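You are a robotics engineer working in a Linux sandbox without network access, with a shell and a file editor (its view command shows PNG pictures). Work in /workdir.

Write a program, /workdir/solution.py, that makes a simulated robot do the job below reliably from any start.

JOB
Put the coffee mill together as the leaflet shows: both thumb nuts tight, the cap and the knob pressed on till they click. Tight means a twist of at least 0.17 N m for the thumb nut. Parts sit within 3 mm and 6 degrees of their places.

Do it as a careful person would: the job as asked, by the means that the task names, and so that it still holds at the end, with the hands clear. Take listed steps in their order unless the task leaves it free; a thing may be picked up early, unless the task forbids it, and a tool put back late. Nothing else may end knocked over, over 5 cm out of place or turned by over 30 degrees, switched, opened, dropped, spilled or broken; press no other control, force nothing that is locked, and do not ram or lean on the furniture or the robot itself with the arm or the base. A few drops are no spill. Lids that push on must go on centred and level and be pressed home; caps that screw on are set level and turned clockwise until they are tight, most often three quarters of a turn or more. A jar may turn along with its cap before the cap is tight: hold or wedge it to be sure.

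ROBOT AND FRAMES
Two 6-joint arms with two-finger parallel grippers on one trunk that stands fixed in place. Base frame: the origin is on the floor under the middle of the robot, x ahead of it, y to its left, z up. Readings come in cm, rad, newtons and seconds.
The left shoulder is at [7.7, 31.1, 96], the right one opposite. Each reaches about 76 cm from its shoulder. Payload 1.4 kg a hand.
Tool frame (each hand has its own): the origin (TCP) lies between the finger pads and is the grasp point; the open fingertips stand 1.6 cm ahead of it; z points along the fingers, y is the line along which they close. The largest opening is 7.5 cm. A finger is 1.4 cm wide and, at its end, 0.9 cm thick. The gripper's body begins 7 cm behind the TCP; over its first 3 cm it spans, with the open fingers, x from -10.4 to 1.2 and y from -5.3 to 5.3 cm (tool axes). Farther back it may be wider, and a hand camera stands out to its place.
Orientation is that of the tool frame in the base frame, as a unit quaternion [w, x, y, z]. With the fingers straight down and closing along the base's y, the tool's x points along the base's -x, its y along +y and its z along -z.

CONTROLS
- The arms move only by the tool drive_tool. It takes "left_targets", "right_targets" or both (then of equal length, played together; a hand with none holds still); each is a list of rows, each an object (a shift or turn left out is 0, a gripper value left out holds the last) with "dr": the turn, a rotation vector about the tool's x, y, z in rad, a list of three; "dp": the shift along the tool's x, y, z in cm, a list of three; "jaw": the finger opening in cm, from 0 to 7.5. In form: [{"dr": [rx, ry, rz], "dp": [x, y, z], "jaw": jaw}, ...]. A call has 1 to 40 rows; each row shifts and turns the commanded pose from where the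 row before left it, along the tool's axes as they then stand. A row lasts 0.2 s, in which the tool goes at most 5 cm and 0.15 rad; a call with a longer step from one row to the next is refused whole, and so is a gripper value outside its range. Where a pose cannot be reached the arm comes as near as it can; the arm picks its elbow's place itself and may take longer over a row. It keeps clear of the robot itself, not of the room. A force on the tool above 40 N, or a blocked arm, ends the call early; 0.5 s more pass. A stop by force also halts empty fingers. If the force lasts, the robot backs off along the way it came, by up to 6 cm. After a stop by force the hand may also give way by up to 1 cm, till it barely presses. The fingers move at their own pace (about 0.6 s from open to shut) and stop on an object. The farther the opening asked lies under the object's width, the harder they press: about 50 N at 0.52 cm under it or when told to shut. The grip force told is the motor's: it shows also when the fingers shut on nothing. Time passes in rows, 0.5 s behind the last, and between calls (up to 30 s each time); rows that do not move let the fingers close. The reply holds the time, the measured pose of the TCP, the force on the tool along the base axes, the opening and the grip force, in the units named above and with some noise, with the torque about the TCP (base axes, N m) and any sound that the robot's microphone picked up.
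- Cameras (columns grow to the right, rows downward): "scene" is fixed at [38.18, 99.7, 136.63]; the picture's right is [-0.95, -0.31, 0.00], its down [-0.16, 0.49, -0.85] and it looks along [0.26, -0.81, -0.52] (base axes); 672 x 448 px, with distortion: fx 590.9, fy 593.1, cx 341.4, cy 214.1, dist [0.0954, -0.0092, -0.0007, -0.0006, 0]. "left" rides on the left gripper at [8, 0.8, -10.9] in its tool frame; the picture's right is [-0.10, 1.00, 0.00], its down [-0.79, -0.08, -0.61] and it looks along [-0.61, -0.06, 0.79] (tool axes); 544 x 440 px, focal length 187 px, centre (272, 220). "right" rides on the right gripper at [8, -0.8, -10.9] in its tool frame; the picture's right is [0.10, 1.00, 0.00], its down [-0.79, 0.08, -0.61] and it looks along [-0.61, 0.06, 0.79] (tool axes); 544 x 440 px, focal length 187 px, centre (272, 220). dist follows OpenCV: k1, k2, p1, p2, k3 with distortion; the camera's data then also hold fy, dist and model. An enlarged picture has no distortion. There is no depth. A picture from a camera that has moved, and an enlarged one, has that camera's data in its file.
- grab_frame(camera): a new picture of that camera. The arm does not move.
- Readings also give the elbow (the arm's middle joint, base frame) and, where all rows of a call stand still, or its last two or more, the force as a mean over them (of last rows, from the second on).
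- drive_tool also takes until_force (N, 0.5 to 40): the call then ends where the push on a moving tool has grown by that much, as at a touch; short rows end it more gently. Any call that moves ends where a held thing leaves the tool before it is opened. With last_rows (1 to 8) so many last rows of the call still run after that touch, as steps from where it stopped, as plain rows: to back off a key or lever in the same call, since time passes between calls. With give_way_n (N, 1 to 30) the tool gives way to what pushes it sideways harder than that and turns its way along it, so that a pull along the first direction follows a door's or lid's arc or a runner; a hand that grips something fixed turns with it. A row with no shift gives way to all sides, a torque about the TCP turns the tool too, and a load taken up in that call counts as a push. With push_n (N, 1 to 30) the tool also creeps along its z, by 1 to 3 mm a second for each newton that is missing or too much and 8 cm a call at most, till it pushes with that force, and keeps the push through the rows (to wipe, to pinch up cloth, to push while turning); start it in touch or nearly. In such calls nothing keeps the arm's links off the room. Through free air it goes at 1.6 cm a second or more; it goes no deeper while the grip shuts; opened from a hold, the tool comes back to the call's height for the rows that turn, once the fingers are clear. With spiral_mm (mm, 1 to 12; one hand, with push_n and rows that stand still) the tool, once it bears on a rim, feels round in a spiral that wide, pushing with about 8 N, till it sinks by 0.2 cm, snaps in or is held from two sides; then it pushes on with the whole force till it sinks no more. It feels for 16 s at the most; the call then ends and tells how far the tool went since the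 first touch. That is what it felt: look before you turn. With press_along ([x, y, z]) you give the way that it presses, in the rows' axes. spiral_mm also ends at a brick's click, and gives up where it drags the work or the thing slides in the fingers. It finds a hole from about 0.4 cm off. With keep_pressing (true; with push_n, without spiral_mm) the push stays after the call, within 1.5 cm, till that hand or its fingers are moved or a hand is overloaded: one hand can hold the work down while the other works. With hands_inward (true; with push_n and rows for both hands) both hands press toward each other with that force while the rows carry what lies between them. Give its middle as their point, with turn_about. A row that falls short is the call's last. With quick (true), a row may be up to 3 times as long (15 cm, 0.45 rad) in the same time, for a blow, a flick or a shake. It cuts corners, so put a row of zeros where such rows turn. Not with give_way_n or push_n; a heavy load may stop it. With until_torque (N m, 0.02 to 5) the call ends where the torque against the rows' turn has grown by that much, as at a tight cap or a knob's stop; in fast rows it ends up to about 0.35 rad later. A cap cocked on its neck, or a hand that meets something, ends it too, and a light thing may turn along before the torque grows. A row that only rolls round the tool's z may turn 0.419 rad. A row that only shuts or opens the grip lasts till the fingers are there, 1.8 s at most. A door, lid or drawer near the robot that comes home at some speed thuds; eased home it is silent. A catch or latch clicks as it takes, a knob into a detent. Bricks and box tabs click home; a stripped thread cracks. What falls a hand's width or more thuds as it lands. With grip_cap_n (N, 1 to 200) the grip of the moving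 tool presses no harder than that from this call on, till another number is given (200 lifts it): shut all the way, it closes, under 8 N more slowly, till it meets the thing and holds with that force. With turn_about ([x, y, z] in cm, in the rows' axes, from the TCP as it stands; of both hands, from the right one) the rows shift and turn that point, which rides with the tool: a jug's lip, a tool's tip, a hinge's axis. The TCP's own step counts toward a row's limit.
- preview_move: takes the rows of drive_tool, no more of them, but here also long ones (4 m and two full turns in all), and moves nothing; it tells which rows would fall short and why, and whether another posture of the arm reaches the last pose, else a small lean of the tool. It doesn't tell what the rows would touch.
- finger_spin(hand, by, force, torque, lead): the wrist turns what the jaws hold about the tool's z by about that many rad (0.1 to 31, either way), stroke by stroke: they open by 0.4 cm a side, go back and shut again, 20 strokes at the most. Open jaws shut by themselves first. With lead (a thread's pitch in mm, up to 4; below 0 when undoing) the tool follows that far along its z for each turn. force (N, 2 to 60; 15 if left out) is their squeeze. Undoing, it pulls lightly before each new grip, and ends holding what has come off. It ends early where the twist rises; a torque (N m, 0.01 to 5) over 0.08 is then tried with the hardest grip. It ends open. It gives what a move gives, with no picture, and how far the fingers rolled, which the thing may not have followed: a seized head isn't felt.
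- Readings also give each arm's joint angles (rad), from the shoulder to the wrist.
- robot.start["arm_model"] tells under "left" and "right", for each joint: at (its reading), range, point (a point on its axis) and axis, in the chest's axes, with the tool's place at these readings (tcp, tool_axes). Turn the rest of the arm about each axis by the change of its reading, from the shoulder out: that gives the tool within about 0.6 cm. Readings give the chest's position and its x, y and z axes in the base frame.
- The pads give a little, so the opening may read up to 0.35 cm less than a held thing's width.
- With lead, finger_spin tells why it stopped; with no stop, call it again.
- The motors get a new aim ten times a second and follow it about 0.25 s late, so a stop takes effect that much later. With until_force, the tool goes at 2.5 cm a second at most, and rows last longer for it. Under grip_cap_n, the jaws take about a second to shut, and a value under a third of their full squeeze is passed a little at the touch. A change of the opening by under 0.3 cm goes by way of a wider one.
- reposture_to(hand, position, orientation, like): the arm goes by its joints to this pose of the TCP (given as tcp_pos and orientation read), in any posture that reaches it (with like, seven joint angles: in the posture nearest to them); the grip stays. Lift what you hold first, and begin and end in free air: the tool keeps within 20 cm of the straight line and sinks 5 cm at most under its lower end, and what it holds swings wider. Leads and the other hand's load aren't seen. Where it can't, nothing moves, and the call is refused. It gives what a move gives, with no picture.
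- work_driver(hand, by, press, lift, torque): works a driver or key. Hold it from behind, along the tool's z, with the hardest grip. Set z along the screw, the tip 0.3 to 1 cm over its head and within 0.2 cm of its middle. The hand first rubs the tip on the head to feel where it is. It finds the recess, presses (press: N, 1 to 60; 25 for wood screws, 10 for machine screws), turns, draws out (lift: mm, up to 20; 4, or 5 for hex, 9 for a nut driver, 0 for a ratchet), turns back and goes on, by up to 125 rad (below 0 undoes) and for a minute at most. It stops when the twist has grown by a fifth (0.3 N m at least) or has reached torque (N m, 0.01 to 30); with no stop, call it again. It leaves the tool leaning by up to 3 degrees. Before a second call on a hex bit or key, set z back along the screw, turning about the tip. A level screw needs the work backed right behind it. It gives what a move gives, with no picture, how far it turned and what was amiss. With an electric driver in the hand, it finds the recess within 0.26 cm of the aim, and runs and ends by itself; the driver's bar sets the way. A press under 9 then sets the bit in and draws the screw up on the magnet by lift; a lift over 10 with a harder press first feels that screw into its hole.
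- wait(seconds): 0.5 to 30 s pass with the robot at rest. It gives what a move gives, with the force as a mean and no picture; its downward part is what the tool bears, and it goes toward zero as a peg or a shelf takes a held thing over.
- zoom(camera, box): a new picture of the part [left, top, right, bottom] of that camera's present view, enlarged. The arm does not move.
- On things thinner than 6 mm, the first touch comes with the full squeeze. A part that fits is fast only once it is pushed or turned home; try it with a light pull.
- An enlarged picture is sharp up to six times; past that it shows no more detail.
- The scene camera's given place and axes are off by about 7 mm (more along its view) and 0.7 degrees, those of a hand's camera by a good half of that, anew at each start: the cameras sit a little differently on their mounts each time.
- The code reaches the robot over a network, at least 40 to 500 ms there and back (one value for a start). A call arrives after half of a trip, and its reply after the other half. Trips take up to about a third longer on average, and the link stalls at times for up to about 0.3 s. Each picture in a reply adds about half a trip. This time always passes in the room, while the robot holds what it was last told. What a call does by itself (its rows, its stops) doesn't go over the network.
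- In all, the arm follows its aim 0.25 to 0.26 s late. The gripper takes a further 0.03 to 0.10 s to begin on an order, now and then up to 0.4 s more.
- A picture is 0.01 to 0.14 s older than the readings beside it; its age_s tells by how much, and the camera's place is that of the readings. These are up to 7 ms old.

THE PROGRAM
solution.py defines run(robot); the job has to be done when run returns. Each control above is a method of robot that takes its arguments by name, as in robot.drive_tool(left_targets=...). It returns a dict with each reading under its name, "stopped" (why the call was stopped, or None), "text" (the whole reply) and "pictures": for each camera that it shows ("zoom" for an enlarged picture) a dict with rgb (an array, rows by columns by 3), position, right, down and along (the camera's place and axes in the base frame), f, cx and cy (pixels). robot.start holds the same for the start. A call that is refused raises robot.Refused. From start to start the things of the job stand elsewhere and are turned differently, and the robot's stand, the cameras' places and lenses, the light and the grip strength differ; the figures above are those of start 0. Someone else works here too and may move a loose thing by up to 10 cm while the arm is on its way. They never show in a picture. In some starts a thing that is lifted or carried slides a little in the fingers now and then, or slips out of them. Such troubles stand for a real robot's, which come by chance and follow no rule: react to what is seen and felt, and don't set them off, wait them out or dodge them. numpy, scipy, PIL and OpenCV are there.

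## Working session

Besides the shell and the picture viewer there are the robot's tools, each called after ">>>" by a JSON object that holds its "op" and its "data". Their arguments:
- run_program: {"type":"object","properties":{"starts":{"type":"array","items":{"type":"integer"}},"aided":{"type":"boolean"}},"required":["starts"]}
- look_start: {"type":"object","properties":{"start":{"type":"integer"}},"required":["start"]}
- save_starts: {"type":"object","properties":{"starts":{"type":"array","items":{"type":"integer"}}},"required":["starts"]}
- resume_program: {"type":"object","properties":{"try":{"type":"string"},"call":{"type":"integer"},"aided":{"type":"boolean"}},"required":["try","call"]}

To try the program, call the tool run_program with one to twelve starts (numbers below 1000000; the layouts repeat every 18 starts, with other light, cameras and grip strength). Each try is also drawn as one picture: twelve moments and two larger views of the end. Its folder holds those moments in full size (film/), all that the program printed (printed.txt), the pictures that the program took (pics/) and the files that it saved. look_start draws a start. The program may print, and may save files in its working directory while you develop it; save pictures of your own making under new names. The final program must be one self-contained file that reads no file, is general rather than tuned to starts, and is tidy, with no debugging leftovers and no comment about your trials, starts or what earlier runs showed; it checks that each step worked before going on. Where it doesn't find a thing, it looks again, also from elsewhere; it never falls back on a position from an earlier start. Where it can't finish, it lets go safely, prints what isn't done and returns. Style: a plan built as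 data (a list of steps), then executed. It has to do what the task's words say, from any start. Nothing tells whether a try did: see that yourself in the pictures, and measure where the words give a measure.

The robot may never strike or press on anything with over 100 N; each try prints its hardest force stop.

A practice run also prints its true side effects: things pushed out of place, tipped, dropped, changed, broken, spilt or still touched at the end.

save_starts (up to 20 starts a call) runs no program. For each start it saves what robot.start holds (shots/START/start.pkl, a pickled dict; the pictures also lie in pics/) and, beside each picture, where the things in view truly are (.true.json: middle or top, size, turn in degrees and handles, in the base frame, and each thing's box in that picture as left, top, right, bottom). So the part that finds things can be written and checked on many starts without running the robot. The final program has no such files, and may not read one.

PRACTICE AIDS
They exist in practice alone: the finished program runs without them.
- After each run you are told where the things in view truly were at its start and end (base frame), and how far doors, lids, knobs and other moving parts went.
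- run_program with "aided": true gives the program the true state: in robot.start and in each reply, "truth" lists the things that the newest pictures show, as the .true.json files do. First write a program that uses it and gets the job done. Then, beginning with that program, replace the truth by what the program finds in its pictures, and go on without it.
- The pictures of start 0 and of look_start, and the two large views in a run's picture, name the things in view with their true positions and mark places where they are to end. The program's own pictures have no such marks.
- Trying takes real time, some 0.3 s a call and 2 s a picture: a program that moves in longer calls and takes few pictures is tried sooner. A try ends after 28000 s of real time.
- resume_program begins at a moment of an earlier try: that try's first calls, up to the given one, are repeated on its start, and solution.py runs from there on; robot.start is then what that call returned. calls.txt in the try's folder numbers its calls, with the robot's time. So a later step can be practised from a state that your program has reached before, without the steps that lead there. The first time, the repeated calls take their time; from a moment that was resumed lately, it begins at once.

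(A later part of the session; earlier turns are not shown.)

```bash
cd /workdir && cat src/g_room.py
```

```text
# ---------------------------------------------------------------- keeping clear of things

LIFT = 2.5 * UP


@functools.lru_cache(maxsize=None)
def hand_points(jaw):
    """Points on the outside of a hand, the closer together the nearer to its fingertips."""
    fingers = hand_shape(jaw, FINGER_BULK)
    fine, coarse = fingers.skin(0.5), fingers.skin(1.0)
    return np.vstack([fine[fine[:, 2] > -2], coarse[coarse[:, 2] <= -2], HAND_BULK.skin(1.3)])


def backed(tool, distance):
    return tool @ pose((0, 0, -distance))


def poised(tool):
    """Where a hand waits before it reaches for a part."""
    return shifted(backed(tool, 4.5), 1.5 * UP)


def between(a, b, spacing):
    count = int(size_of(gap_between(a, b)) / spacing) + 1
    return [blend(a, b, (k + 1) / count) for k in range(count)]


def shortest_path(nodes, linked):
    """The poses that lead from the first node to the second one in few and short legs, or None."""
    length = np.array([[size_of(gap_between(a, b)) for b in nodes] for a in nodes])
    heap, reached = [(0.0, 0.0, [0])], set()
    while heap:
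        _, cost, path = heapq.heappop(heap)
        last = path[-1]
        if last in reached or (len(path) > 1 and not linked(nodes[path[-2]], nodes[last])):
            continue
        if last == 1:
            return [nodes[k] for k in path[1:]]
        reached.add(last)
        for k in set(range(len(nodes))) - reached:
            total = cost + length[last, k] + 4
            heapq.heappush(heap, (total + length[k, 1] + 4 * (k != 1), total, path + [k]))
    return None


@dataclass
class Grasp:
    """A way to take a part from one pose to another."""

    arm: Arm
    score: float
    jaw: float          # the opening with which the fingers come
    hold: np.ndarray    # the tool in the part's frame
    source: np.ndarray  # the part's poses, of all that look the same
    goal: np.ndarray


class Planner(Bench):
    """Chooses grasps and ways for the hands."""

    berth = 8.0     # the room that the arms keep between them

    def obstacles(self, *skipped):
        walls = [Body("tray", TRAY_WALLS, tray.T) for tray in self.trays] + [Body("robot", ROBOT_BODY)]
        return [body for body in self.solids + walls if body not in skipped]

    @staticmethod
    def room(points, poses, obstacles):
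        """For the table and each obstacle, and for each pose, how far the points stay from it, up to 3 cm."""
        cloud = np.stack([apply(T, points) for T in poses])
        low, high = cloud.min(1), cloud.max(1)
        room = np.full((len(obstacles) + 1, len(poses)), 3.0)
        room[-1] = np.minimum(low[:, 2] - TABLE, 3)
        for row, body in zip(room, obstacles):
            corners = apply(body.world, list(itertools.product(*zip(body.shape.low, body.shape.high))))
            near, far, back = corners.min(0) - 3, corners.max(0) + 3, inv(body.world)
            for k in np.flatnonzero((high > near).all(1) & (low < far).all(1)):
                close = cloud[k][((cloud[k] > near) & (cloud[k] < far)).all(1)]
                row[k] = body.shape.distance(apply(back, close)).min(initial=3.0)
        return room

    def comfort(self, arm, poses, jaw, obstacles, bend=0.0):
        """How well the arm can work at all of these tool poses, with its elbow bent so far at least; -inf if it cannot."""
        aside = wrap(heading_of(poses[0]) - arm.azimuth(poses[0][:3, 3]))
        if abs(aside) > 85 * DEG or abs(poses[0][2, 1]) > 0.2 or poses[0][2, 2] > 0.05:
            return -math.inf
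        q, ease = None, 0.45
        for T in poses:
            q = arm.joints_for(T, q)
            if q is None or q[2] < bend:
                return -math.inf
            ease = min(ease, arm.linkage.ease(q))
        room = self.room(hand_points(round(jaw, 1)), poses, obstacles).min(1)
        if room.min() < -0.08 or ease < 0.08:
            return -math.inf
        return 3 * ease - 0.4 * aside ** 2 - (np.maximum(1.2 - room, 0) ** 2).sum() - 15 * max(0.12 - room.min(), 0)

    def ways_to_hold(self, part, T, lift, spare=SNUG, bend=0.0, among=None):
        """The ways of holding a part that is at T and comes or goes by lift, as grasps that leave it where it is."""
        kind, obstacles, twins, ways = part.kind, self.obstacles(part), part.kind.twins(T), {}
        for arm, (number, hold) in itertools.product(self.arms, enumerate(kind.holds(part.toppled))):
            if among is not None and (arm, number) not in among:
                continue
            jaw = min(kind.width_in(hold) + spare, OPEN)
            comforts = [self.comfort(arm, [tool, shifted(tool, lift), poised(tool)], jaw, obstacles, bend)
                        for tool in np.array(twins) @ hold]
            if max(comforts) > -math.inf:
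                twin, tilt = twins[np.argmax(comforts)], math.pi - lean_of(hold)
                ways[arm, number] = Grasp(arm, max(comforts) - 1.5 * (tilt - 33 * DEG) ** 2, jaw, hold, twin, twin)
        return ways

    def ways_to_lift(self, part, T, among=None):
        roomy = {} if part.toppled else self.ways_to_hold(part, T, LIFT, WIDE, among=among)
        return roomy or self.ways_to_hold(part, T, LIFT, among=among)

    def stroke(self, arm, place, hold, jaw, obstacles):
        """The widest range of headings, from high to low, through which a hand can swing round a place."""
        middle = arm.azimuth(place)
        best, run, q = [], [], None
        for heading in middle + np.arange(88, -89, -2) * DEG:
            tool = pose(place, heading) @ hold
            q = arm.joints_for(tool, q)
            steady = q is not None and arm.linkage.ease(q) > 0.15 and q[2] > ELBOW_STEADY
            fits = steady and self.room(hand_points(jaw), [tool], obstacles).min() > 0.22
            run = run + [heading] if fits else []
            best = max(best, run, key=len)
        return (best[0], best[-1]) if best else (middle, middle)

    @staticmethod
    def best_grasp(sources, goals):
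        """The best of the ways to hold a part that suit both its source and its goal, or None."""
        grasps = [Grasp(way.arm, way.score + goals[key].score, way.jaw, way.hold, way.source, goals[key].goal)
                  for key, way in sources.items() if key in goals]
        return max(grasps, key=lambda grasp: grasp.score, default=None)

    def free_spots(self, part, arms):
        """Places on the trays with room for the part and a hand, those first that are near to all of the arms."""
        spots = np.vstack([apply(tray.T, level_grid(UP * TRAY_FLOOR, 15, 1.5)) for tray in self.trays])
        room = np.min([body.shape.distance(apply(inv(body.world), spots)) - 2 for body in self.solids if body is not part], axis=0)
        inner = np.max([(TRAY.high - np.abs(apply(inv(tray.T), spots)))[:, :2].min(1) - 1.3 for tray in self.trays], axis=0)
        spots = spots[np.minimum(room, inner) > min(part.shape.high[:2]) + 0.5]
        far = np.max([np.linalg.norm((spots - arm.base)[:, :2], axis=1) for arm in arms], axis=0)
        chosen = []
        for spot in spots[np.argsort(far)]:
            if all(norm(spot - other) > 3.5 for other in chosen):
                chosen.append(spot)
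        return chosen

    def route(self, arm, goal, jaw):
        """Waypoints that take the hand and its load to the goal, with more room the farther they are from both ends."""
        points, other = hand_points(round(jaw, 1)), arm.other
        if arm.held:
            points = np.vstack([points, apply(arm.held.T, arm.held.kind.skin)])
        obstacles = self.obstacles(arm.held) + [other.fingers, Body("hand", HAND_BULK, other.T)]
        apart = min(arm.gap_to_other(arm.q) - 0.5, self.berth - 2)
        ends = [(T[:3, 3], self.room(points, [T], obstacles).min()) for T in (arm.T, goal)]

        def passable(poses, growth):
            places = np.array([T[:3, 3] for T in poses])
            wanted = np.min([room - 0.1 + growth * np.linalg.norm(places - end, axis=1) for end, room in ends], axis=0)
            if (self.room(points, poses, obstacles).min(0) < np.minimum(wanted, 1.3 + 4 * growth)).any():
                return False
            q = None
            return all((q := arm.joints_for(T, q)) is not None and arm.gap_to_other(q) > apart for T in poses[::-3])

        stops = [shifted(T, rise * UP + pull * unit((arm.base - T[:3, 3]) * [1, 1, 0]))
                 for T in (arm.T, goal) for rise in (0, 4, 9, 15, 22) for pull in (0, 7, 15) if rise or pull]
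        stops += [backed(T, back) for T in (arm.T, goal) for back in (5, 10)]
        for growth in (0.3, 0.1, 0.0):
            nodes = [arm.T, goal] + [T for T in stops if passable([T], growth)]
            path = shortest_path(nodes, lambda a, b: passable(between(a, b, 1.5), growth))
            if path:
                return path
        raise Trouble(f"the {arm.side} hand finds no free way")

    def make_way(self, arm, poses):
        """Rests the other hand if it is near where this one is to go."""
        joints = [arm.joints_for(T) for T in poses]
        if any(q is not None and arm.gap_to_other(q) < self.berth for q in joints):
            self.rest(arm.other)

    def travel(self, arm, goal, jaw=None):
        self.make_way(arm, between(arm.T, goal, 8))
        arm.move(*self.route(arm, goal, max(arm.jaw, jaw or 0)), jaw=jaw)

    @staticmethod
    def viewpoint(arm, middle, heading, distance, height, tilt):
        """The tool pose that has the camera at a level distance from a place and a height over the table."""
        eye = np.r_[middle[:2] - distance * np.array([math.cos(heading), math.sin(heading)]), TABLE + height]
        return finger_pose(arm.camera.T[:3, 3], eye, heading, tilt * DEG)

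    def rest(self, arm):
        """Takes a hand out of the way, to its own side."""
        goal = tool_pose((30, 1.4 * arm.base[1], 100), 0, 20 * DEG)
        if size_of(gap_between(arm.T, goal)) > 4:
            arm.move(*self.route(arm, goal, arm.jaw))

    def watch(self, arm, part, work=()):
        """Puts a hand where its camera has a side view of a part on the mill, or of where the other hand is to hold it."""
        other, middle = arm.other, self.mill.place
        busy = [q for T in (other.T, *work) if (q := other.joints_for(T)) is not None]
        tool = work[-1] if work else other.T
        points = apply(tool @ part.T if work else part.world, part.kind.skin)
        screens = [body for body in self.solids if body is not part] + [Body("hand", shape, tool) for shape in (other.fingers.shape, PALM)]
        views = []
        for aside, distance in itertools.product(range(-35, 36, 10), (35, 41, 47)):
            heading = arm.azimuth(middle) + aside * DEG
            view = self.viewpoint(arm, middle, heading, distance, 27, 40)
            seen = len(in_sight(apply(view, arm.camera.T[:3, 3]), points, screens))
            views.append((seen * (0.3 + abs(math.sin(heading - heading_of(tool)))) / distance, view))
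        for _, view in sorted(views, key=lambda entry: -entry[0]):
            if self.comfort(arm, [view], OPEN, self.obstacles()) > -1 and \
                    all(arm.gap_to_other(arm.joints_for(view), q) > self.berth + 1 for q in busy):
                if size_of(gap_between(arm.T, view)) > 4:
                    arm.move(*self.route(arm, view, OPEN), jaw=OPEN)
                    self.orient(arm)
                    self.focus_on_mill(arm)
                return
        self.rest(arm)
```

```bash
cd /workdir && cat src/k_steps.py src/z_run.py
```

```text
# ---------------------------------------------------------------- the kinds of step

PITCH = 0.08            # of the studs' thread
TURNING_JAW = 3.15      # the opening with which the fingers swing back round a nut
TIGHT = 0.17            # N m
TWIST_OF_JOINTS = 0.07  # what the joints' friction adds to the twist that is read
NUT_HOLD = finger_pose(FINGER_CORNER, np.array([0.2, 0, 0.75]), 0, 60 * DEG)


class NutTurner:
    """The hand that has most room to swing round a thumb nut on its stud, between a high and a low heading."""

    def __init__(self, bench, seat):
        self.bench, self.seat, self.nut = bench, seat, bench.part_in(seat)
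        place, obstacles = bench.at(seat, 0)[:3, 3], bench.obstacles(self.nut)
        strokes = [(arm, *bench.stroke(arm, place, NUT_HOLD, TURNING_JAW, obstacles)) for arm in bench.arms]
        self.arm, high, low = max(strokes, key=lambda stroke: stroke[1] - stroke[2])
        if high - low < 20 * DEG:
            raise Trouble("no hand has room to turn the thumb nut")
        spare = max(0.0, high - low - 84 * DEG) / 2
        self.high, self.low, self.middle = high - spare, low + spare, (high + low) / 2

    @property
    def advance(self):
        return PITCH * (self.high - self.low) / (2 * math.pi)

    @property
    def left(self):
        return self.bench.distance(self.nut, self.seat)

    def tool(self, heading):
        return pose(self.bench.at(self.seat, max(self.left, 0))[:3, 3], heading) @ NUT_HOLD

    def miss(self, heading):
        return norm(gap_between(self.arm.T, self.tool(heading), self.nut.place + UP)[:3])

    def swing(self, end, rate=0.14, **options):
        start = heading_of(self.arm.T)
        headings = start + (end - start) * eased(int(abs(end - start) / rate) + 1)
        self.arm.follow([self.tool(heading) for heading in headings], free=False, **options)
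        if self.arm.jaw < self.nut.kind.width - 0.6 or self.miss(end) > 1.8:
            raise Trouble("the fingers came off the thumb nut")

    def swing_back(self, look=False):
        self.swing(self.high, jaw=TURNING_JAW, jaw_first=True)
        self.arm.resync()
        if look:
            self.gauge()
        if self.miss(self.high) > 0.33:
            self.arm.settle(self.tool(self.high), 0.25, 0.2, 3, self.nut.place + UP, tries=3)

    def gauge(self):
        """Measures how high the nut between the fingers is, and where the hand is."""
        bench, arm, nut = self.bench, self.arm, self.nut
        pictures = arm.picture(), arm.picture(nut.place + UP, 3.2)
        nut.T = bench.at(self.seat, self.left)
        priors = {arm.tool: arm.prior(), nut: (nut.T, spread([0.02, 0.02, 0.1], 0.5))}
        arm.learn(Fit(list(itertools.product(pictures, (bench.mill, nut))), priors, bench.screens, 0.45))

    def approach(self):
        self.bench.make_way(self.arm, [self.tool(heading) for heading in (self.high, self.middle, self.low)])
        self.nut.T = pose(self.nut.place, self.middle)
        self.bench.reach_for(self.arm, self.nut, NUT_HOLD, TURNING_JAW)

    def run_down(self):
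        """Some strokes with a light grip, bearing down till the thread has caught; tells whether the nut got stiff."""
        for count in range(int(np.clip((self.left - 0.05) / self.advance, 2, 8))):
            self.swing_back(look=not count)
            try:
                self.swing(self.low, jaw=0, jaw_first=True, grip_cap_n=12, push=-1.5 * UP * (self.left > 0.47))
            except Slipped:
                return True
            self.nut.T = shifted(self.nut.T, -self.advance * UP)
            if self.miss(self.low) > 0.6 and self.high - self.low > 45 * DEG:
                self.low += 6 * DEG
            if self.arm.twist(self.nut.place) > 0.15:
                return True
        return False

    def pull_tight(self):
        """One slow stroke with a firm grip; tells whether the twist stayed above what is asked."""
        self.swing_back()
        with contextlib.suppress(Slipped):
            self.arm.shut(36)
        twists = []
        for heading in np.arange(self.high - 6 * DEG, self.low, -6 * DEG):
            with contextlib.suppress(Slipped):
                self.swing(heading, 0.04)
            twists.append(self.arm.twist(self.nut.place) - TWIST_OF_JOINTS)
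            if sum(twist > TIGHT for twist in twists) > 4 or twists[-1] > 0.5:
                break
        self.twists = twists
        return sum(twist > TIGHT for twist in twists) > 1

    def leave(self):
        self.arm.relax()
        self.swing(self.middle, jaw=TURNING_JAW, jaw_first=True)
        self.bench.withdraw(self.arm)


class Assembler(Fitter):
    """Each public method is a kind of step. It checks its work, and may be called again after trouble."""

    def fit(self, seat):
        """Puts a part on as far as it slides."""
        part = self.part_in(seat)
        if not part or any(arm.held for arm in self.arms) or not self.within(part, seat, seat.loose):
            arm = self.bring(seat)
            part = arm.held
            if part.kind.period and seat.guide == "spindle":
                self.square_up(arm, seat)
            self.release(arm)
            self.confirm(arm, part, seat, seat.loose)
        if part.name == "spindle":
            part.T = self.at(seat, 0) @ pose(turn=wrap(yaw_of(inv(self.at(seat, 0)) @ part.T), math.pi / 2))
        if not seat.loose:
            part.attach(self.guide(seat))

    def push_home(self, seat):
        """Pushes the grounds cup in by its knob, with shut fingers."""
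        self.fit(seat)
        part, way = self.part_in(seat), self.way(seat)
        home = finger_pose(FINGER_NOSE, apply(self.at(seat, 0), (0, -2.67, 1.6)), yaw_of(self.at(seat, 0)) + math.pi / 2, 44 * DEG)
        out = self.distance(part, seat)
        arm = max(self.arms, key=lambda hand: self.comfort(hand, [home, shifted(home, -way * (out + 2))], 0.4, []))
        self.travel(arm, shifted(home, -way * (out + 2)), 0.4)
        self.orient(arm)
        arm.settle(shifted(home, -way * (out + 1)), 0.2, 0.4, 2, arm.T[:3, 3], way)
        part.T = self.at(seat, self.feed(arm, home, way, 5))
        arm.move(shifted(arm.T, -3 * way + 3 * UP), jaw=OPEN)
        self.confirm(arm, part, seat, 0)
        part.attach(self.mill)

    def press_on(self, seat):
        """Puts a part on its pin and presses harder and harder till it clicks."""
        part = self.part_in(seat)
        if not (part and part.clicked):
            arm = self.bring(seat)
            part, start = arm.held, arm.T
            for force in range(6, 25, 3):
                arm.follow([start] * 2, free=False, push=-force * UP)
                if part.clicked or self.distance(part, seat) < -1.2:
                    break
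            arm.relax()
            if not part.clicked:
                raise Trouble(f"the {part.name} did not click")
        for arm in self.arms:
            if arm.held:
                self.square_up(arm, seat)
                self.release(arm)
        self.confirm(self.nearest_arm(part), part, seat, 0)
        part.attach(self.guide(seat))

    def nearest_arm(self, part):
        return min(self.arms, key=lambda arm: norm(arm.T[:3, 3] - part.place))

    def square_up(self, arm, seat):
        """Leads the spindle, by the part in hand, till it stands upright and square to the mill, the crank along it."""
        spindle = self.mounted("spindle")
        pointer = spindle if seat.part == "cone burr" else self.mounted("crank")
        for _ in range(3 + 5 * (seat.guide == "crank")):
            self.sight(arm, seat)
            error = np.clip(wrap(yaw_of(self.mill.T) - yaw_of(pointer.world)), -0.35, 0.35) * (seat.part != "spindle cap")
            middle = apply(spindle.world, UP * (arm.held.place - spindle.place))
            aside = (self.mill.place - middle) * (1, 1, 0)
            if abs(error) < (4 if pointer is spindle else 1.5) * DEG and norm(aside) < 0.16:
                return
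            arm.move(shifted(turned(arm.T, error * UP, middle), aside), step=0.4, free=False)
            self.straighten()
            spindle.T = spindle.T @ pose(turn=error)

    def tighten(self, seat):
        """Runs a nut down with a light grip, stroke by stroke, then turns it with a firm one till it is tight."""
        self.fit(seat)
        turner = NutTurner(self, seat)
        turner.approach()
        for _ in range(20):
            stiff = turner.run_down()
            turner.gauge()
            if (stiff or turner.left < 0.06) and turner.pull_tight() and turner.left < 0.16 and turner.pull_tight():
                break
        else:
            raise Trouble("the thumb nut does not get tight")
        turner.leave()
        self.confirm(turner.arm, turner.nut, seat, 0)
        turner.nut.attach(self.mill)

    def recover(self, seat, trouble):
        """After trouble, gets the hands into a state from which the step can be tried again."""
        if "other arm" in str(trouble):
            self.berth += 2
        for arm in self.arms:
            part = arm.held
            if part and (isinstance(trouble, Slipped) or arm.jaw < part.width - 0.6):
                self.release(arm)
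                if self.before(part, seat) or part.seat:
                    self.confirm(arm, part, seat, seat.clear)
                else:
                    self.parts.remove(part)
            elif part and not part.seat and part.name != "spindle":
                if self.before(part, seat):
                    arm.move(shifted(arm.T, self.way(seat) * (self.distance(part, seat) - seat.clear - 2)), step=1, free=False)
                self.set_aside(arm)
            elif not part and arm.jaw < OPEN - 0.3:
                arm.open(max(arm.jaw, KINDS[seat.part].width + SNUG))
                self.withdraw(arm)

    def stand_down(self):
        """Lets go of anything that is still held, where it is safe, and takes the hands clear."""
        for arm in self.arms:
            with contextlib.suppress(*FAULTS):
                if arm.held and arm.held.seat:
                    self.release(arm)
                elif arm.held:
                    self.set_aside(arm)
            with contextlib.suppress(*FAULTS):
                self.rest(arm)


# ---------------------------------------------------------------- the plan

ATTEMPTS = 6


def build_plan():
    """The leaflet's pictures in their order, as (kind of step, seat)."""
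    cup = Seat("grounds cup", "mill", (0, -5.5, 1.46), clear=8.6, mouth=8.6, loose=4.6, way=(0, 1, 0), nose=(0, 8.6, 1.8))
    nuts = [Seat("thumb nut", "mill", (x, 0, 9.85), clear=1.37, mouth=1.37, loose=0.62) for x in (-STUD_X, STUD_X)]
    return [
        ("fit", cup),
        ("push_home", cup),
        ("fit", Seat("spindle", "mill", (0, 0, 6.1), clear=3.4, mouth=1.8)),
        ("fit", Seat("cone burr", "spindle", (0, 0, 2.12), clear=11.7, mouth=11.7, rock=6)),
        ("fit", Seat("ring burr", "mill", (0, 0, POCKET_FLOOR), clear=12.1, mouth=1.55, rock=3)),
        ("fit", Seat("coil spring", "spindle", (0, 0, 5.7), clear=8.1, mouth=8.1)),
        ("fit", Seat("hopper", "mill", (0, 0, MILL_TOP), clear=10.6, mouth=1.8, rock=1.5)),
        *[(action, nut) for nut in nuts for action in ("fit", "tighten")],
        ("fit", Seat("hopper cover", "spindle", (0, 0, 8.25), clear=5.55, mouth=5.55)),
        ("fit", Seat("setting ring", "spindle", (0, 0, 10.35), clear=3.45, mouth=3.45)),
        ("fit", Seat("crank", "spindle", (0, 0, 11.55), clear=2.25, mouth=2.25, rock=6)),
        ("press_on", Seat("spindle cap", "spindle", (0, 0, 12.85), clear=0.95, mouth=0.95, loose=0.25)),
        ("press_on", Seat("crank knob", "crank", (CRANK_PIN_X, 0, CRANK_BAR), clear=1.8, mouth=1.8, loose=0.25)),
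    ]


def execute(bench, plan):
    """Does the steps in their order, each in a few attempts at most, and strikes those that are done from the plan."""
    failures = 0
    while plan and failures < ATTEMPTS:
        action, seat = plan[0]
        try:
            getattr(bench, action)(seat)
            del plan[0]
            failures = 0
        except FAULTS as trouble:
            print(f"{action} {seat.part}: {trouble}")
            failures += 1
            with contextlib.suppress(*FAULTS):
                bench.recover(seat, trouble)


def run(robot):
    bench, plan = Assembler(robot), build_plan()
    try:
        bench.get_bearings()
        execute(bench, plan)
        bench.stand_down()
    except (Caught, *FAULTS) as trouble:
        print(trouble)
    print("Not done: " + ", ".join(f"{action} {seat.part}" for action, seat in plan) if plan else "The mill is put together.")
```

```bash
cd /workdir && cat src/j_fit.py
```

```text
# ---------------------------------------------------------------- putting the mill together

@dataclass(frozen=True)
class Seat:
    """Where a part belongs. Distances are in cm along the way in, counted back from the seat."""

    part: str
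    guide: str          # the thing in whose frame the position is given
    position: tuple
    clear: float        # from here on the part touches nothing
    mouth: float        # here the close fit begins
    loose: float = 0.0  # it slides as far as here, and has to be pushed, pressed or screwed on the rest of the way
    rock: float = 0.0   # degrees, by which it is turned to and fro where it catches
    way: tuple = (0, 0, -1)
    nose: tuple = (0, 0, 0)     # the point of the part that goes in first


class Fitter(Handler):
    """Takes parts to their seats."""

    def mounted(self, name):
        return next(body for body in self.solids if body.name == name)

    def guide(self, seat):
        return self.mounted(seat.guide)

    def part_in(self, seat):
        return next((part for part in self.parts if part.seat is seat), None)

    def way(self, seat):
        return self.guide(seat).world[:3, :3] @ seat.way

    def at(self, seat, distance, like=None):
        """The part's pose at a distance from its seat; of those that look the same, the one turned most like a pose."""
        T = self.guide(seat).world @ pose(np.subtract(seat.position, np.multiply(distance, seat.way)))
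        if like is None:
            return T
        turn, period = yaw_of(inv(T) @ like), KINDS[seat.part].period * DEG
        return T @ pose(turn=turn - wrap(turn, period) if period else turn)

    def distance(self, part, seat):
        return float((self.at(seat, 0)[:3, 3] - part.place) @ self.way(seat))

    def before(self, part, seat):
        """Whether a part is on the line into a seat, and not far from it."""
        distance = self.distance(part, seat)
        return distance < seat.clear + 3 and norm(part.place - self.at(seat, distance)[:3, 3]) < 2

    def measure(self, part, seat, pictures, starts, prior, width):
        """Fits a part, the thing that it goes on and both hands to pictures, from the best of several first poses."""
        guide = self.guide(seat)
        marks = [part, self.mill] + [body for body in self.parts
                                     if body is not part and guide is not self.mill and guide in (body, body.parent)]
        priors = {hand.tool: hand.prior() for hand in self.arms}
        if guide is not self.mill:
            priors[guide] = guide.T, spread(0.05, [1, 1, 3])

        def attempt():
            fit = Fit(list(itertools.product(pictures, marks)), {**priors, part: prior()}, self.screens, width)
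            return fit.match(part), fit

        match, fit = best_of(part, starts, attempt, list(priors))
        for hand in self.arms:
            hand.learn(fit)
        return match

    def sight(self, arm, seat):
        """Measures with both cameras where the held part is, and the thing that it goes on."""
        part = arm.held
        point = apply(part.world, seat.nose) + self.way(seat) * np.clip(self.distance(part, seat) - seat.mouth - 1, -1, 1)
        radius = max(3.2, 1.1 * part.shape.reach * (part.name != "spindle"))
        if part.name == "crank":
            point = apply(part.world, part.shape.middle)
        pictures = [arm.picture()] + [hand.picture(point, radius + 1.5 * (hand is not arm)) for hand in self.arms]
        if seat.guide == "crank":
            self.find_crank(pictures + [arm.other.picture(self.guide(seat).place, 10)])
        if self.measure(part, seat, pictures, part.kind.swung(part.T), lambda: self.in_hand(part, 0.15), 0.45) < 0.3:
            raise Trouble(f"the {part.name} is not to be made out in the fingers")

    def find_crank(self, pictures):
        """Finds where the mounted crank points, since it turns at a light touch."""
        spindle, crank = self.mounted("spindle"), self.mounted("crank")

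        def attempt():
            fit = Fit([(picture, crank) for picture in pictures], {spindle: (spindle.T, spread(0.05, [1, 1, 4]))}, self.screens, 0.5)
            return fit.match(crank), fit

        first, match = spindle.T, attempt()[0]
        turns = [first @ pose(turn=angle * DEG) for angle in range(0, 360, 6)]
        if match > 0.45 or best_of(spindle, turns, attempt)[0] < max(0.5, match + 0.15):
            spindle.T = first

    def straighten(self):
        """Takes the spindle to stand upright in its bearing, as it does when a hand leads it there."""
        spindle = self.mounted("spindle")
        spindle.T = pose(spindle.T[:3, 3] * UP, yaw_of(spindle.T))

    def present(self, arm, seat):
        """Carries the held part to just before the mouth of its seat."""
        part, obstacles = arm.held, self.obstacles(arm.held)

        def merits(twin):
            ends = [carrying(arm, self.at(seat, distance, twin)) for distance in (seat.loose, seat.clear + 2)]
            return [self.comfort(arm, ends, part.width + SNUG, things) for things in (obstacles, [])]

        like = max(part.kind.twins(self.at(seat, 0)), key=merits)

        def tool(distance):
            return carrying(arm, self.at(seat, distance, like))

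        def nose():
            return apply(part.world, seat.nose)

        self.make_way(arm, [tool(seat.loose)])
        self.travel(arm, tool(seat.clear + 2))
        self.watch(arm.other, part, [tool(seat.loose), tool(seat.mouth + 0.5)])
        with contextlib.suppress(Trouble):
            self.orient(arm)
        self.inspect(arm)
        self.sight(arm, seat)
        if size_of(gap_between(arm.T, tool(seat.clear + 2))) > 1.5:
            self.travel(arm, tool(seat.clear + 2))
        arm.settle(tool(seat.clear + 1.6), 0.2, 0.5, 1.5, nose(), self.way(seat))
        if seat.clear > seat.mouth:
            arm.move(tool(seat.mouth + 3), step=1.5)
            arm.settle(tool(seat.mouth + 2.5), 0.15, 0.5, 1.0, nose(), self.way(seat))
        arm.move(tool(seat.mouth + 0.75), step=0.6)

    def insert(self, arm, seat):
        """Lines the held part up and slides it in. Where it catches, it draws back a little and lines it up anew."""
        part, like = arm.held, arm.held.world
        for attempt in range(7):
            self.sight(arm, seat)
            if part.seat and seat.guide == "spindle":
                self.straighten()
            way = self.way(seat)
            aside = 0.08 * (attempt > 1) * rot(way * 2.5 * attempt) @ self.mill.T[:3, 0]

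            def tool(distance):
                return shifted(carrying(arm, self.at(seat, distance, like)), aside)

            if not part.seat and abs(way[2]) < 0.5:
                arm.settle(tool(seat.mouth + 0.4), 0.07, 0.25, 1.0, apply(part.world, seat.nose), way)
            elif not part.seat and not arm.dip(tool(seat.mouth), apply(part.world, seat.nose), way):
                arm.move(tool(seat.mouth + 1.5), tool(seat.mouth + 0.75), step=0.6)
                continue
            force, sweep = part.kind.weight * abs(way[2]) + 2.5, min(0.25 + 0.06 * attempt, 0.35 if seat.guide == "spindle" else 0.5)
            left = seat.loose + self.feed(arm, tool(seat.loose), way, force, sweep, seat.rock * DEG)
            if left < seat.loose + 0.3 and not self.on_course(arm, seat):
                left = seat.mouth
            part.seat = seat if left < max(seat.mouth - 0.9, seat.loose + 0.3) else None
            if left < seat.loose + 0.3 or (attempt > 1 and left < seat.mouth - 1.5 and seat.guide == "spindle"):
                return
            arm.move(tool(left + 0.5 if part.seat else seat.mouth + 0.7), step=0.5, free=False)
        raise Trouble(f"the {part.name} does not go in")

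    def on_course(self, arm, seat):
        """Whether the held part has gone in with the hand, and has neither slid up in the fingers nor passed beside its seat."""
        part, way = arm.held, self.way(seat)
        if seat.mouth - seat.loose < 1:
            self.inspect(arm)
        gap = gap_between(self.at(seat, seat.loose, part.world), part.world)
        return -0.55 < gap[:3] @ way < 0.7 and norm(np.cross(gap[3:], way)) < 12 * DEG

    @staticmethod
    def feed(arm, home, way, force, sweep=0.15, rock=0.0):
        """Moves the tool leg by leg to a pose and tells what is left of the way.

        Where it is held up, it pushes lightly and feels round in a spiral as wide as the sweep, turning to and fro.
        """
        def left():
            return float((home[:3, 3] - arm.T[:3, 3]) @ way)

        arm.brace(shifted(arm.T, way))
        leg = 0.8
        while left() > 0.35:
            before = left()
            goal, leg = max(0.15, before - leg), 1.2
            arm.move(shifted(home, -goal * way), step=0.45, free=False)
            if left() > goal + 0.45 or left() > before - 0.1:
                before, across = left(), unit(np.cross(way, (1, 0.3, 0.2)))
                here, pivot = shifted(home, -before * way), (arm.held or arm.tool).place
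                arm.follow([shifted(turned(here, rock * math.sin(4 * a) * way, pivot), sweep * math.sin(a) * rot(7 * a * way) @ across)
                            for a in np.linspace(0, math.pi, 30)], free=False, push=force * way)
                if left() > before - 0.25:
                    return left()
        arm.follow([shifted(home, -0.5 * left() * way)] * 2, free=False, push=force * way)
        return left()

    def locate(self, arm, part, seat, far):
        """Looks along the way into a seat, out to a distance, for a part that no hand holds; tells if it is there."""
        way, shape, like = self.way(seat), part.shape, part.world
        middle = apply(self.at(seat, far / 2, like), shape.middle)
        self.orient(arm)
        pictures = [hand.picture(middle, shape.reach + far / 2 + 0.5) for hand in self.arms]
        distances = np.arange(0, far, 0.08)
        part.T = self.at(seat, far / 2, like)
        outlines = [outline for picture in pictures if len(outline := Outline(picture, part, self.screens)) > 10]
        scores = sum(len(outline) * outline.scores(np.outer(far / 2 - distances, way), 0.1) for outline in outlines)
        starts = [T for distance in {0.0, seat.loose, distances[np.argmax(scores)]} for T in part.kind.swung(self.at(seat, distance, like))]
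        return self.measure(part, seat, [arm.picture()] + pictures, starts, lambda: (part.T, spread(0.15, 3)), 0.35) > 0.45

    def take_hold(self, part, seat):
        """Grips a part that is already on its way into its seat."""
        ways = self.ways_to_hold(part, part.T, self.way(seat) * (self.distance(part, seat) - seat.loose))
        grasp = self.best_grasp(ways, ways)
        if grasp is None:
            raise Trouble(f"no hand can get at the {part.name}")
        self.grip(part, grasp)
        return grasp.arm

    def bring(self, seat):
        """Slides a part into a seat, from wherever it is, and tells the arm that holds it."""
        arm = next((arm for arm in self.arms if arm.held), None)
        if arm is None and self.part_in(seat):
            arm = self.take_hold(self.part_in(seat), seat)
        elif arm is None:
            arm = self.fetch(KINDS[seat.part], self.at(seat, seat.loose), -self.way(seat) * (seat.clear - seat.loose + 2))
        if not arm.held.seat:
            self.present(arm, seat)
        self.insert(arm, seat)
        return arm

    def within(self, part, seat, distance):
        return self.distance(part, seat) < 1.2 * distance + 0.33

    def confirm(self, arm, part, seat, distance):
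        """Checks that a part which has been let go is within a distance of its seat, from elsewhere if need be."""
        first = part.world
        far = float(np.clip(self.distance(part, seat), seat.loose, seat.clear)) + 0.6
        for again, hand in enumerate((arm, arm, arm.other)):
            part.T = first
            if again:
                self.watch(hand, part)
            if self.locate(hand, part, seat, seat.clear if again == 2 else far):
                break
        else:
            self.parts.remove(part)
            raise Trouble(f"the {part.name} is not to be seen in its place")
        part.seat = seat
        if not self.within(part, seat, distance):
            raise Trouble(f"the {part.name} is {self.distance(part, seat) - distance:.1f} cm short of its place")
```

```bash
cd /workdir && cat src/c_parts.py; cat /tmp/a.py; cat ld.py; cat lg.sh; cat exp/top1.py
```

```text
# ---------------------------------------------------------------- what the things look like

OPEN = 7.5
WIDE, SNUG = 2.4, 1.2   # by how much the fingers open round a part: where it stands free, and where room is short
TABLE = 74.0
TRAY_FLOOR = 0.5
MILL_TOP = 9.45
POCKET_FLOOR = 7.9
STUD_X, STUD_TOP = 6.0, 11.22
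SPINDLE_COLLAR, SPINDLE_SHOULDER, SPINDLE_LENGTH = 1.7, 12.85, 13.8
CRANK_PIN_X, CRANK_BAR, CRANK_PIN_TOP = 7.15, 0.95, 2.75


def pin(radius, low, high):
    return lathe((radius, low), (radius, high - 0.11), (radius - 0.11, high), n=16)


def front_line(half_x, low, high, y):
    return np.array([[half_x, y, low], [-half_x, y, low], [-half_x, y, high], [half_x, y, high]])


def round_shape(profile, hole=None, crease=40):
    return Shape([lathe(*profile, n=32)], [circle(hole, profile[-1][1], 32)] if hole else [], crease * DEG)


def mill_shape():
    levels = ((7.5, 5.5, 1.0), (7.5, 5.5, MILL_TOP), (2.26, 2.26, MILL_TOP), (2.26, 2.26, POCKET_FLOOR))
    studs = [placed(pin(0.25, MILL_TOP, STUD_TOP), (x, 0, 0)) for x in (STUD_X, -STUD_X)]
    return Shape([block(8.5, 6.5, 0, 1.0, 1.2, 0.13), loft([rectangle(*level) for level in levels])] + studs,
                 [front_line(3.01, 1.3, 5.1, -5.5), front_line(3.53, 6.49, 8.53, -5.52), circle(0.46, POCKET_FLOOR, 20)])


def drawer_shape():
    levels = ((2.87, 4.3, 0.02, 0.3), (2.87, 4.3, 3.55, 0.3), (2.51, 3.94, 3.55, 0.05), (2.51, 3.94, 0.4, 0.05))
    knob = lathe((0.7, -2.67), (0.9, -2.47), (0.9, -1.75), (0.49, -1.46), (0.49, -0.76), n=20)
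    return Shape([placed(loft([rectangle(*level) for level in levels]), (0, 4.3, 0)),
                  placed(block(3.49, 0.38, 0, 4.3, 0.15, 0.14), (0, -0.38, 0)),
                  placed(knob, (0, 0, 2.16), rot([-math.pi / 2, 0, 0]))])


def spindle_shape():
    shaft = loft([rectangle(0.4, 0.4, 2.12), rectangle(0.4, 0.4, SPINDLE_SHOULDER - 0.11), rectangle(0.3, 0.3, SPINDLE_SHOULDER)])
    return Shape([shaft, pin(0.3, SPINDLE_SHOULDER, SPINDLE_LENGTH), lathe((0.8, SPINDLE_COLLAR), (0.8, 2.12), n=24),
                  lathe((0.3, 0), (0.41, 0.11), (0.41, SPINDLE_COLLAR), n=16)])


def cone_shape():
    profile = ((1.365, 0), (1.365, 0.1), (0.89, 2.47), (0.89, 3.47), (0.78, 3.58))
    return Shape([lathe(*profile, n=32)], [rectangle(0.425, 0.425, 3.58)], 50 * DEG)


def ring_shape():
    return Shape([block(2.2, 2.2, 0, 1.52, 0.16, 0.15),
                  lathe((2.15, 1.52), (2.15, 2.82), (2.0, 2.97), (1.59, 2.97), (1.59, 0.01), n=32)])


def hopper_shape():
    cup = lathe((2.62, 0), (2.62, 1.65), (2.95, 3.3), (2.95, 5.49), (2.68, 5.49), (2.35, 0.5), n=32)
    return Shape([block(7.3, 1.1, 0, 0.34), cup], [circle(0.36, 0.34, 16) + [x, 0, 0] for x in (STUD_X, -STUD_X)])


def crank_shape():
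    hub = lathe((1.0, 0), (1.08, 0.08), (1.08, 1.22), (1.0, 1.3), n=24)
    return Shape([hub, placed(block(3.63, 0.635, 0.35, CRANK_BAR, 0.3), (4.33, 0, 0)),
                  placed(pin(0.345, CRANK_BAR, CRANK_PIN_TOP), (CRANK_PIN_X, 0, 0))], [rectangle(0.42, 0.42, 1.3)], 60 * DEG)


# Sections of a finger: z, near x, far x, inner y, outer y at the near and the far side. As it looks, and the room that it needs.
FINGER_LOOK = ((-6.6, 0.57, -7.9, 0.58, 2.68, 1.5), (-5.4, 0.57, -7.04, 0.58, 2.53, 1.5),
               (-1.06, 0.545, -3.01, 0.07, 0.74, 0.74), (1.6, 0.52, -0.65, 0.0, 0.285, 0.285))
FINGER_BULK = ((-5.7, 0.7, -10.0, 0.0, 2.6, 2.0), (1.0, 0.7, -2.0, 0.0, 1.1, 1.1), (1.6, 0.7, -0.7, 0.0, 0.9, 0.9))


def hand_shape(jaw, sections=FINGER_LOOK):
    """Both fingers in the tool frame, at an opening."""
    finger = np.array([[[near, inner, z], [near, outer, z], [far, far_outer, z], [far, inner, z]]
                       for z, near, far, inner, outer, far_outer in sections]) + [0, jaw / 2, 0]
    return Shape([loft(finger), loft((finger * [1, -1, 1])[:, ::-1])], crease=130 * DEG)


MILL = mill_shape()
TRAY = Shape([block(12.97, 16.02, 0, 0.93, 1.36, 0.11)])
TRAY_WALLS = Shape([block(13, 16, 0, TRAY_FLOOR)] + [placed(block(0.4, 16, 0, 0.93), (x, 0, 0)) for x in (12.6, -12.6)]
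                   + [placed(block(13, 0.4, 0, 0.93), (0, y, 0)) for y in (15.6, -15.6)])
STANDS = {"spindle": Shape([lathe((0.9, 0), (0.9, SPINDLE_COLLAR), n=24)]),
          "coil spring": Shape([lathe((0.5, 0), (0.5, 0.9), n=16)]),
          "crank": Shape([placed(block(0.5, 1.6, -1.0, high), (x, 0, 0)) for x, high in ((0, 0), (6.5, 0.35))])}
PALM = Shape([placed(block(4.9, 7.0, -10.0, -5.7), (-3.6, 0, 0)), placed(block(3.2, 3.2, -26.0, -10.0), (-4.4, 0, 0))])
HAND_BULK = Shape([placed(block(5.8, 5.4, -10.0, -6.3), (-4.6, 0, 0)), placed(block(3.6, 3.6, -27.0, -10.0), (-4.4, 0, 0)),
                   placed(block(4.2, 2.2, -14.0, -9.7), (5.4, 0, 0))])
ROBOT_BODY = Shape([block(17.0, 60, 0, 86)] + [placed(lathe((8, 86), (8, 99), n=16), (6, y, 0)) for y in (30, -30)])
FINGER_CORNER = np.array([0.4, 0.0, 1.6])       # the lowest point of a finger that leans forward
FINGER_NOSE = np.array([-0.65, 0.0, 1.6])       # and its foremost one
FINGER_PAD = np.array([0.05, 0.0, 1.3])         # where it holds a part that has toppled


@dataclass(eq=False)
class Kind:
    """A sort of part. Its frame has the origin at its foot, on the axis along which it is fitted."""

    name: str
    shape: Shape
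    period: int         # degrees of turn after which it looks the same; 0 if round
    colour: tuple       # log of red over green and of blue over green, in white light
    grip: tuple         # where the fingers' lowest corners go
    width: float        # between the pads
    weight: float       # N
    headings: tuple = (0,)      # degrees, from which the hand may take it
    tilts: tuple = (20, 25, 30, 35, 40, 45, 50)
    leans: tuple = ()   # degrees, by which its axis may lean when it has toppled
    count: int = 1

    def skin(self):
        return self.shape.skin(0.45)

    def holds(self, toppled):
        """The tool poses, in the part's frame, that grip it: from the side and above or, if it has toppled, from all round."""
        if not toppled:
            return [finger_pose(FINGER_CORNER, self.grip - rot(UP * heading * DEG) @ [0.15, 0, 0], heading * DEG, tilt * DEG)
                    for heading in self.headings for tilt in self.tilts]
        by_the_ends = [pose(self.shape.middle, rot(UP * angle * DEG) @ rot([math.pi / 2, 0, 0])) @ pose(-FINGER_PAD) for angle in (0, 5, 10)]
        return [finger_pose(FINGER_PAD, self.grip + 0.5 * UP, 0, tilt * DEG) for tilt in range(-180, 180, 5)] + by_the_ends * (not self.period)

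    def width_in(self, hold):
        return self.shape.high[2] if abs(hold[2, 1]) > 0.5 else self.width

    def twins(self, T):
        """The poses that look the same as T."""
        return [T @ pose(turn=angle * DEG) for angle in range(0, 360, self.period or 15)]

    def swung(self, T):
        """T and, for the crank, whose far end moves much with a small turn, the poses turned a little from it."""
        return [T @ pose(turn=angle * DEG) for angle in ((0, 4, -4, 9, -9) if self.name == "crank" else (0,))]

    def colour_gap(self, hue):
        """The distance of a hue from the kind's, which may look paler or deeper by the light."""
        colour = np.array(self.colour, float)
        depth = np.clip(hue @ colour / (colour @ colour + 1e-9), 0.65, 1.6)
        return np.linalg.norm(hue - np.multiply.outer(depth, colour), axis=-1)


KINDS = {kind.name: kind for kind in (
    Kind("grounds cup", drawer_shape(), 360, (0.35, -0.72), (0, 2.55, 2.65), 5.74, 0.7, (90,), (45,)),
    Kind("hopper", hopper_shape(), 180, (0.6, -0.6), (0, 0, 3.3), 5.9, 2.0, range(0, 180, 15), range(25, 61, 5)),
    Kind("crank", crank_shape(), 360, (0.06, -0.12), (0, 0, 0.35), 2.15, 0.7, (-22, -11, 0, 11, 22, 169, 180, 191)),
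    Kind("spindle", spindle_shape(), 90, (0.05, -0.1), (0, 0, 6.5), 0.8, 0.65, leans=(92,)),
    Kind("ring burr", ring_shape(), 90, (0, -0.04), (0, 0, 2.0), 4.3, 1.9, range(0, 90, 15), leans=(90, 180)),
    Kind("hopper cover", round_shape(((2.6, 0), (2.6, 0.58), (3.0, 0.58), (3.0, 0.88), (1.2, 1.0), (1.2, 2.08)), 0.6),
         0, (0.07, -0.12), (0, 0, 1.35), 2.4, 0.5),
    Kind("cone burr", cone_shape(), 90, (0.1, -0.2), (0, 0, 2.45), 1.78, 0.55, range(0, 90, 15), leans=(98, 180)),
    Kind("setting ring", round_shape(((1.7, 0), (1.7, 1.05), (1.55, 1.2)), 0.6, 50), 0, (-0.53, -0.92), (0, 0, 0.4), 3.4, 0.2),
    Kind("crank knob", round_shape(((1.0, 0), (1.0, 0.8), (1.4, 1.6), (1.4, 2.8), (1.155, 3.3), (0.6, 3.55)), crease=70),
         0, (1.0, -0.15), (0, 0, 1.45), 2.8, 0.15, leans=(90,)),
    Kind("thumb nut", round_shape(((0.85, 0), (0.85, 0.56), (1.175, 0.56), (1.175, 1.59)), 0.32),
         0, (0.14, -0.7), (0, 0, 0.6), 2.35, 0.35, leans=(60, 90, 180), count=2),
    Kind("coil spring", round_shape(((0.72, 0), (0.82, 0.1), (0.82, 2.2), (0.74, 2.3)), 0.65, 60),
         0, (0.07, -0.1), (0, 0, 0.6), 1.65, 0.0, leans=(90,)),
    Kind("spindle cap", round_shape(((0.9, 0), (0.9, 1.19), (0.7, 1.56))),
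         0, (0.15, -0.75), (0, 0, 0.42), 1.8, 0.2, leans=(90, 180)),
)}
exec(open('/workdir/ld.py').read())
import json,types
def trial(run_,n,side,k):
    b=load(run_,n); arm={a.side:a for a in b.arms}[side]
    f=sorted(glob.glob(f'/workdir/runs/{run_}/pics/*_{side}.json'))
    f=[x for x in f if json.load(open(x))['position'][2]<97]; f=f[k]
    v=json.load(open(f)); v['rgb']=cv2.imread(f[:-4]+'png')[:,:,::-1].copy()
    q=arm.q
    for _ in range(30):
        T,J=arm.linkage.forward(q); q=q+0.5*joint_change(J,gap_between(T,camera_pose(v)@inv(arm.mount)))
    arm.calibration.fade(40); arm.aim=q; arm.note(q)
    arm.robot=types.SimpleNamespace(grab_frame=lambda camera:{'pictures':{side:v}})
    return b,arm,f
ims=[]
for k,a in enumerate((('029_start14',47,'left',1),('029_start1',146,'right',-3),('029_start6',140,'left',-4))):
    b,arm,f=trial(*a); first=arm.T
    p=arm.picture(); marks=[b.mill]+b.trays
    o=[Outline(p,m,b.screens) for m in marks]; o=[x for x in o if len(x)>5]
    for x in o: x.search(.06)
    _calls[0]=k; overlay(o,'prior')
    d=np.sqrt(np.diag(np.linalg.inv(arm.prior()[1]))); builtins.print(f[-14:],'tilt',180-lean_of(arm.T)/DEG,G(d),[(x.body.name,len(x)) for x in o])
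    try: b.orient(arm); builtins.print(G(gap_between(first,arm.T)))
    except Trouble as e: builtins.print(e)
# exec(open('/workdir/ld.py').read()); b=load('027_start78',856)
import glob,sys,os
os.makedirs('/tmp/w',exist_ok=True); os.chdir('/tmp/w')
_src=''.join(open(f).read() for f in sorted(glob.glob('/workdir/src/*.py')))+'\nDEV_ARGS=[]\n'+open('/workdir/devhook.py').read()
exec(compile(_src,'solution_src','exec'))
def load(run,n): return load_state(f'/workdir/runs/{run}/st/{n}.pkl')
def locals_of():
    tb=sys.exc_info()[2]
    while tb.tb_next: tb=tb.tb_next
    return tb.tb_frame.f_locals
#!/bin/bash
# lg.sh run from to
awk -v a=$2 -v b=$3 '{n=substr($1,2)+0; if($1~/^\[/) c=n; if(c>=a&&c<=b) print}' /workdir/runs/$1/log.txt | grep -v -E "${4:-zzzz}" | sed -E 's/ +/ /g; s/\[ /[/g; s/ \]/]/g' | cut -c1-${W:-210}
def run(robot):
    bench=Assembler(robot); bench.get_bearings()
    n=int(abs(robot.start['left_tcp_pos'][2]*100+robot.start['right_tcp_pos'][2]*100))
    names=['thumb nut','spindle cap','crank knob','coil spring','cone burr','ring burr','spindle']
    rng=np.random.default_rng(n); chosen=[str(x) for x in rng.permutation(names[:5])[:2]]+(['spindle'] if rng.random()<.6 else [])
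    print('chosen '+str(chosen))
    def drop(name):
        kind=KINDS[name]; part=bench.find(kind); ways=bench.ways_to_lift(part,part.T)
        g=max(ways.values(),key=lambda g:g.score+5*(math.pi-lean_of(g.hold))); bench.pick(part,g); arm=g.arm
        spots=bench.free_spots(part,[arm])
        for k in range(100):
            spot=spots[int(rng.integers(0,min(len(spots),6)))]
            T=tool_pose(spot+(7+5*(name=='spindle'))*UP,arm.azimuth(spot)+rng.uniform(-.6,.6),(-15+k//4)*DEG)
            qs=[arm.joints_for(T),arm.joints_for(shifted(T,4*UP))]
            if all(q is not None and arm.linkage.ease(q)>.1 for q in qs): break
        bench.travel(arm,T); LOG('DROP',name,spot,lean_of(part.world)/DEG)
        arm.held=None; part.attach(None); bench.parts.remove(part); arm.open(); arm.move(shifted(arm.T,4*UP))
    for name in chosen:
        kind=KINDS[name]
        try:
            try: drop(name)
            except Trouble as e: print(str(e)); bench.recover(PLAN[7][1],e); drop(name)
            if name=='thumb nut':
                for p in [p for p in bench.parts if p.kind is kind]: p.seat=PLAN[7][1]
            if name=='spindle':
                save_state(bench,name); execute(bench,[PLAN[2]]); print('spindle '+str(bench.part_in(PLAN[2][1]) is not None)); continue
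            for k in range(5):
                part=bench.find(kind); print(f'{name} {part.place.round(1)} {lean_of(part.T)/DEG:.0f}')
                if not part.toppled: break
                save_state(bench,name)
                try: bench.stand_up(part)
                except Trouble as e:
                    print(str(e)); bench.recover(PLAN[7][1],e)
                    if 'no hand' in str(e): break
        except Exception as e:
            LOG(traceback.format_exc()); print(f'{name}: {e!r}'[:150])
            with contextlib.suppress(Exception): bench.recover(PLAN[7][1],e)
```

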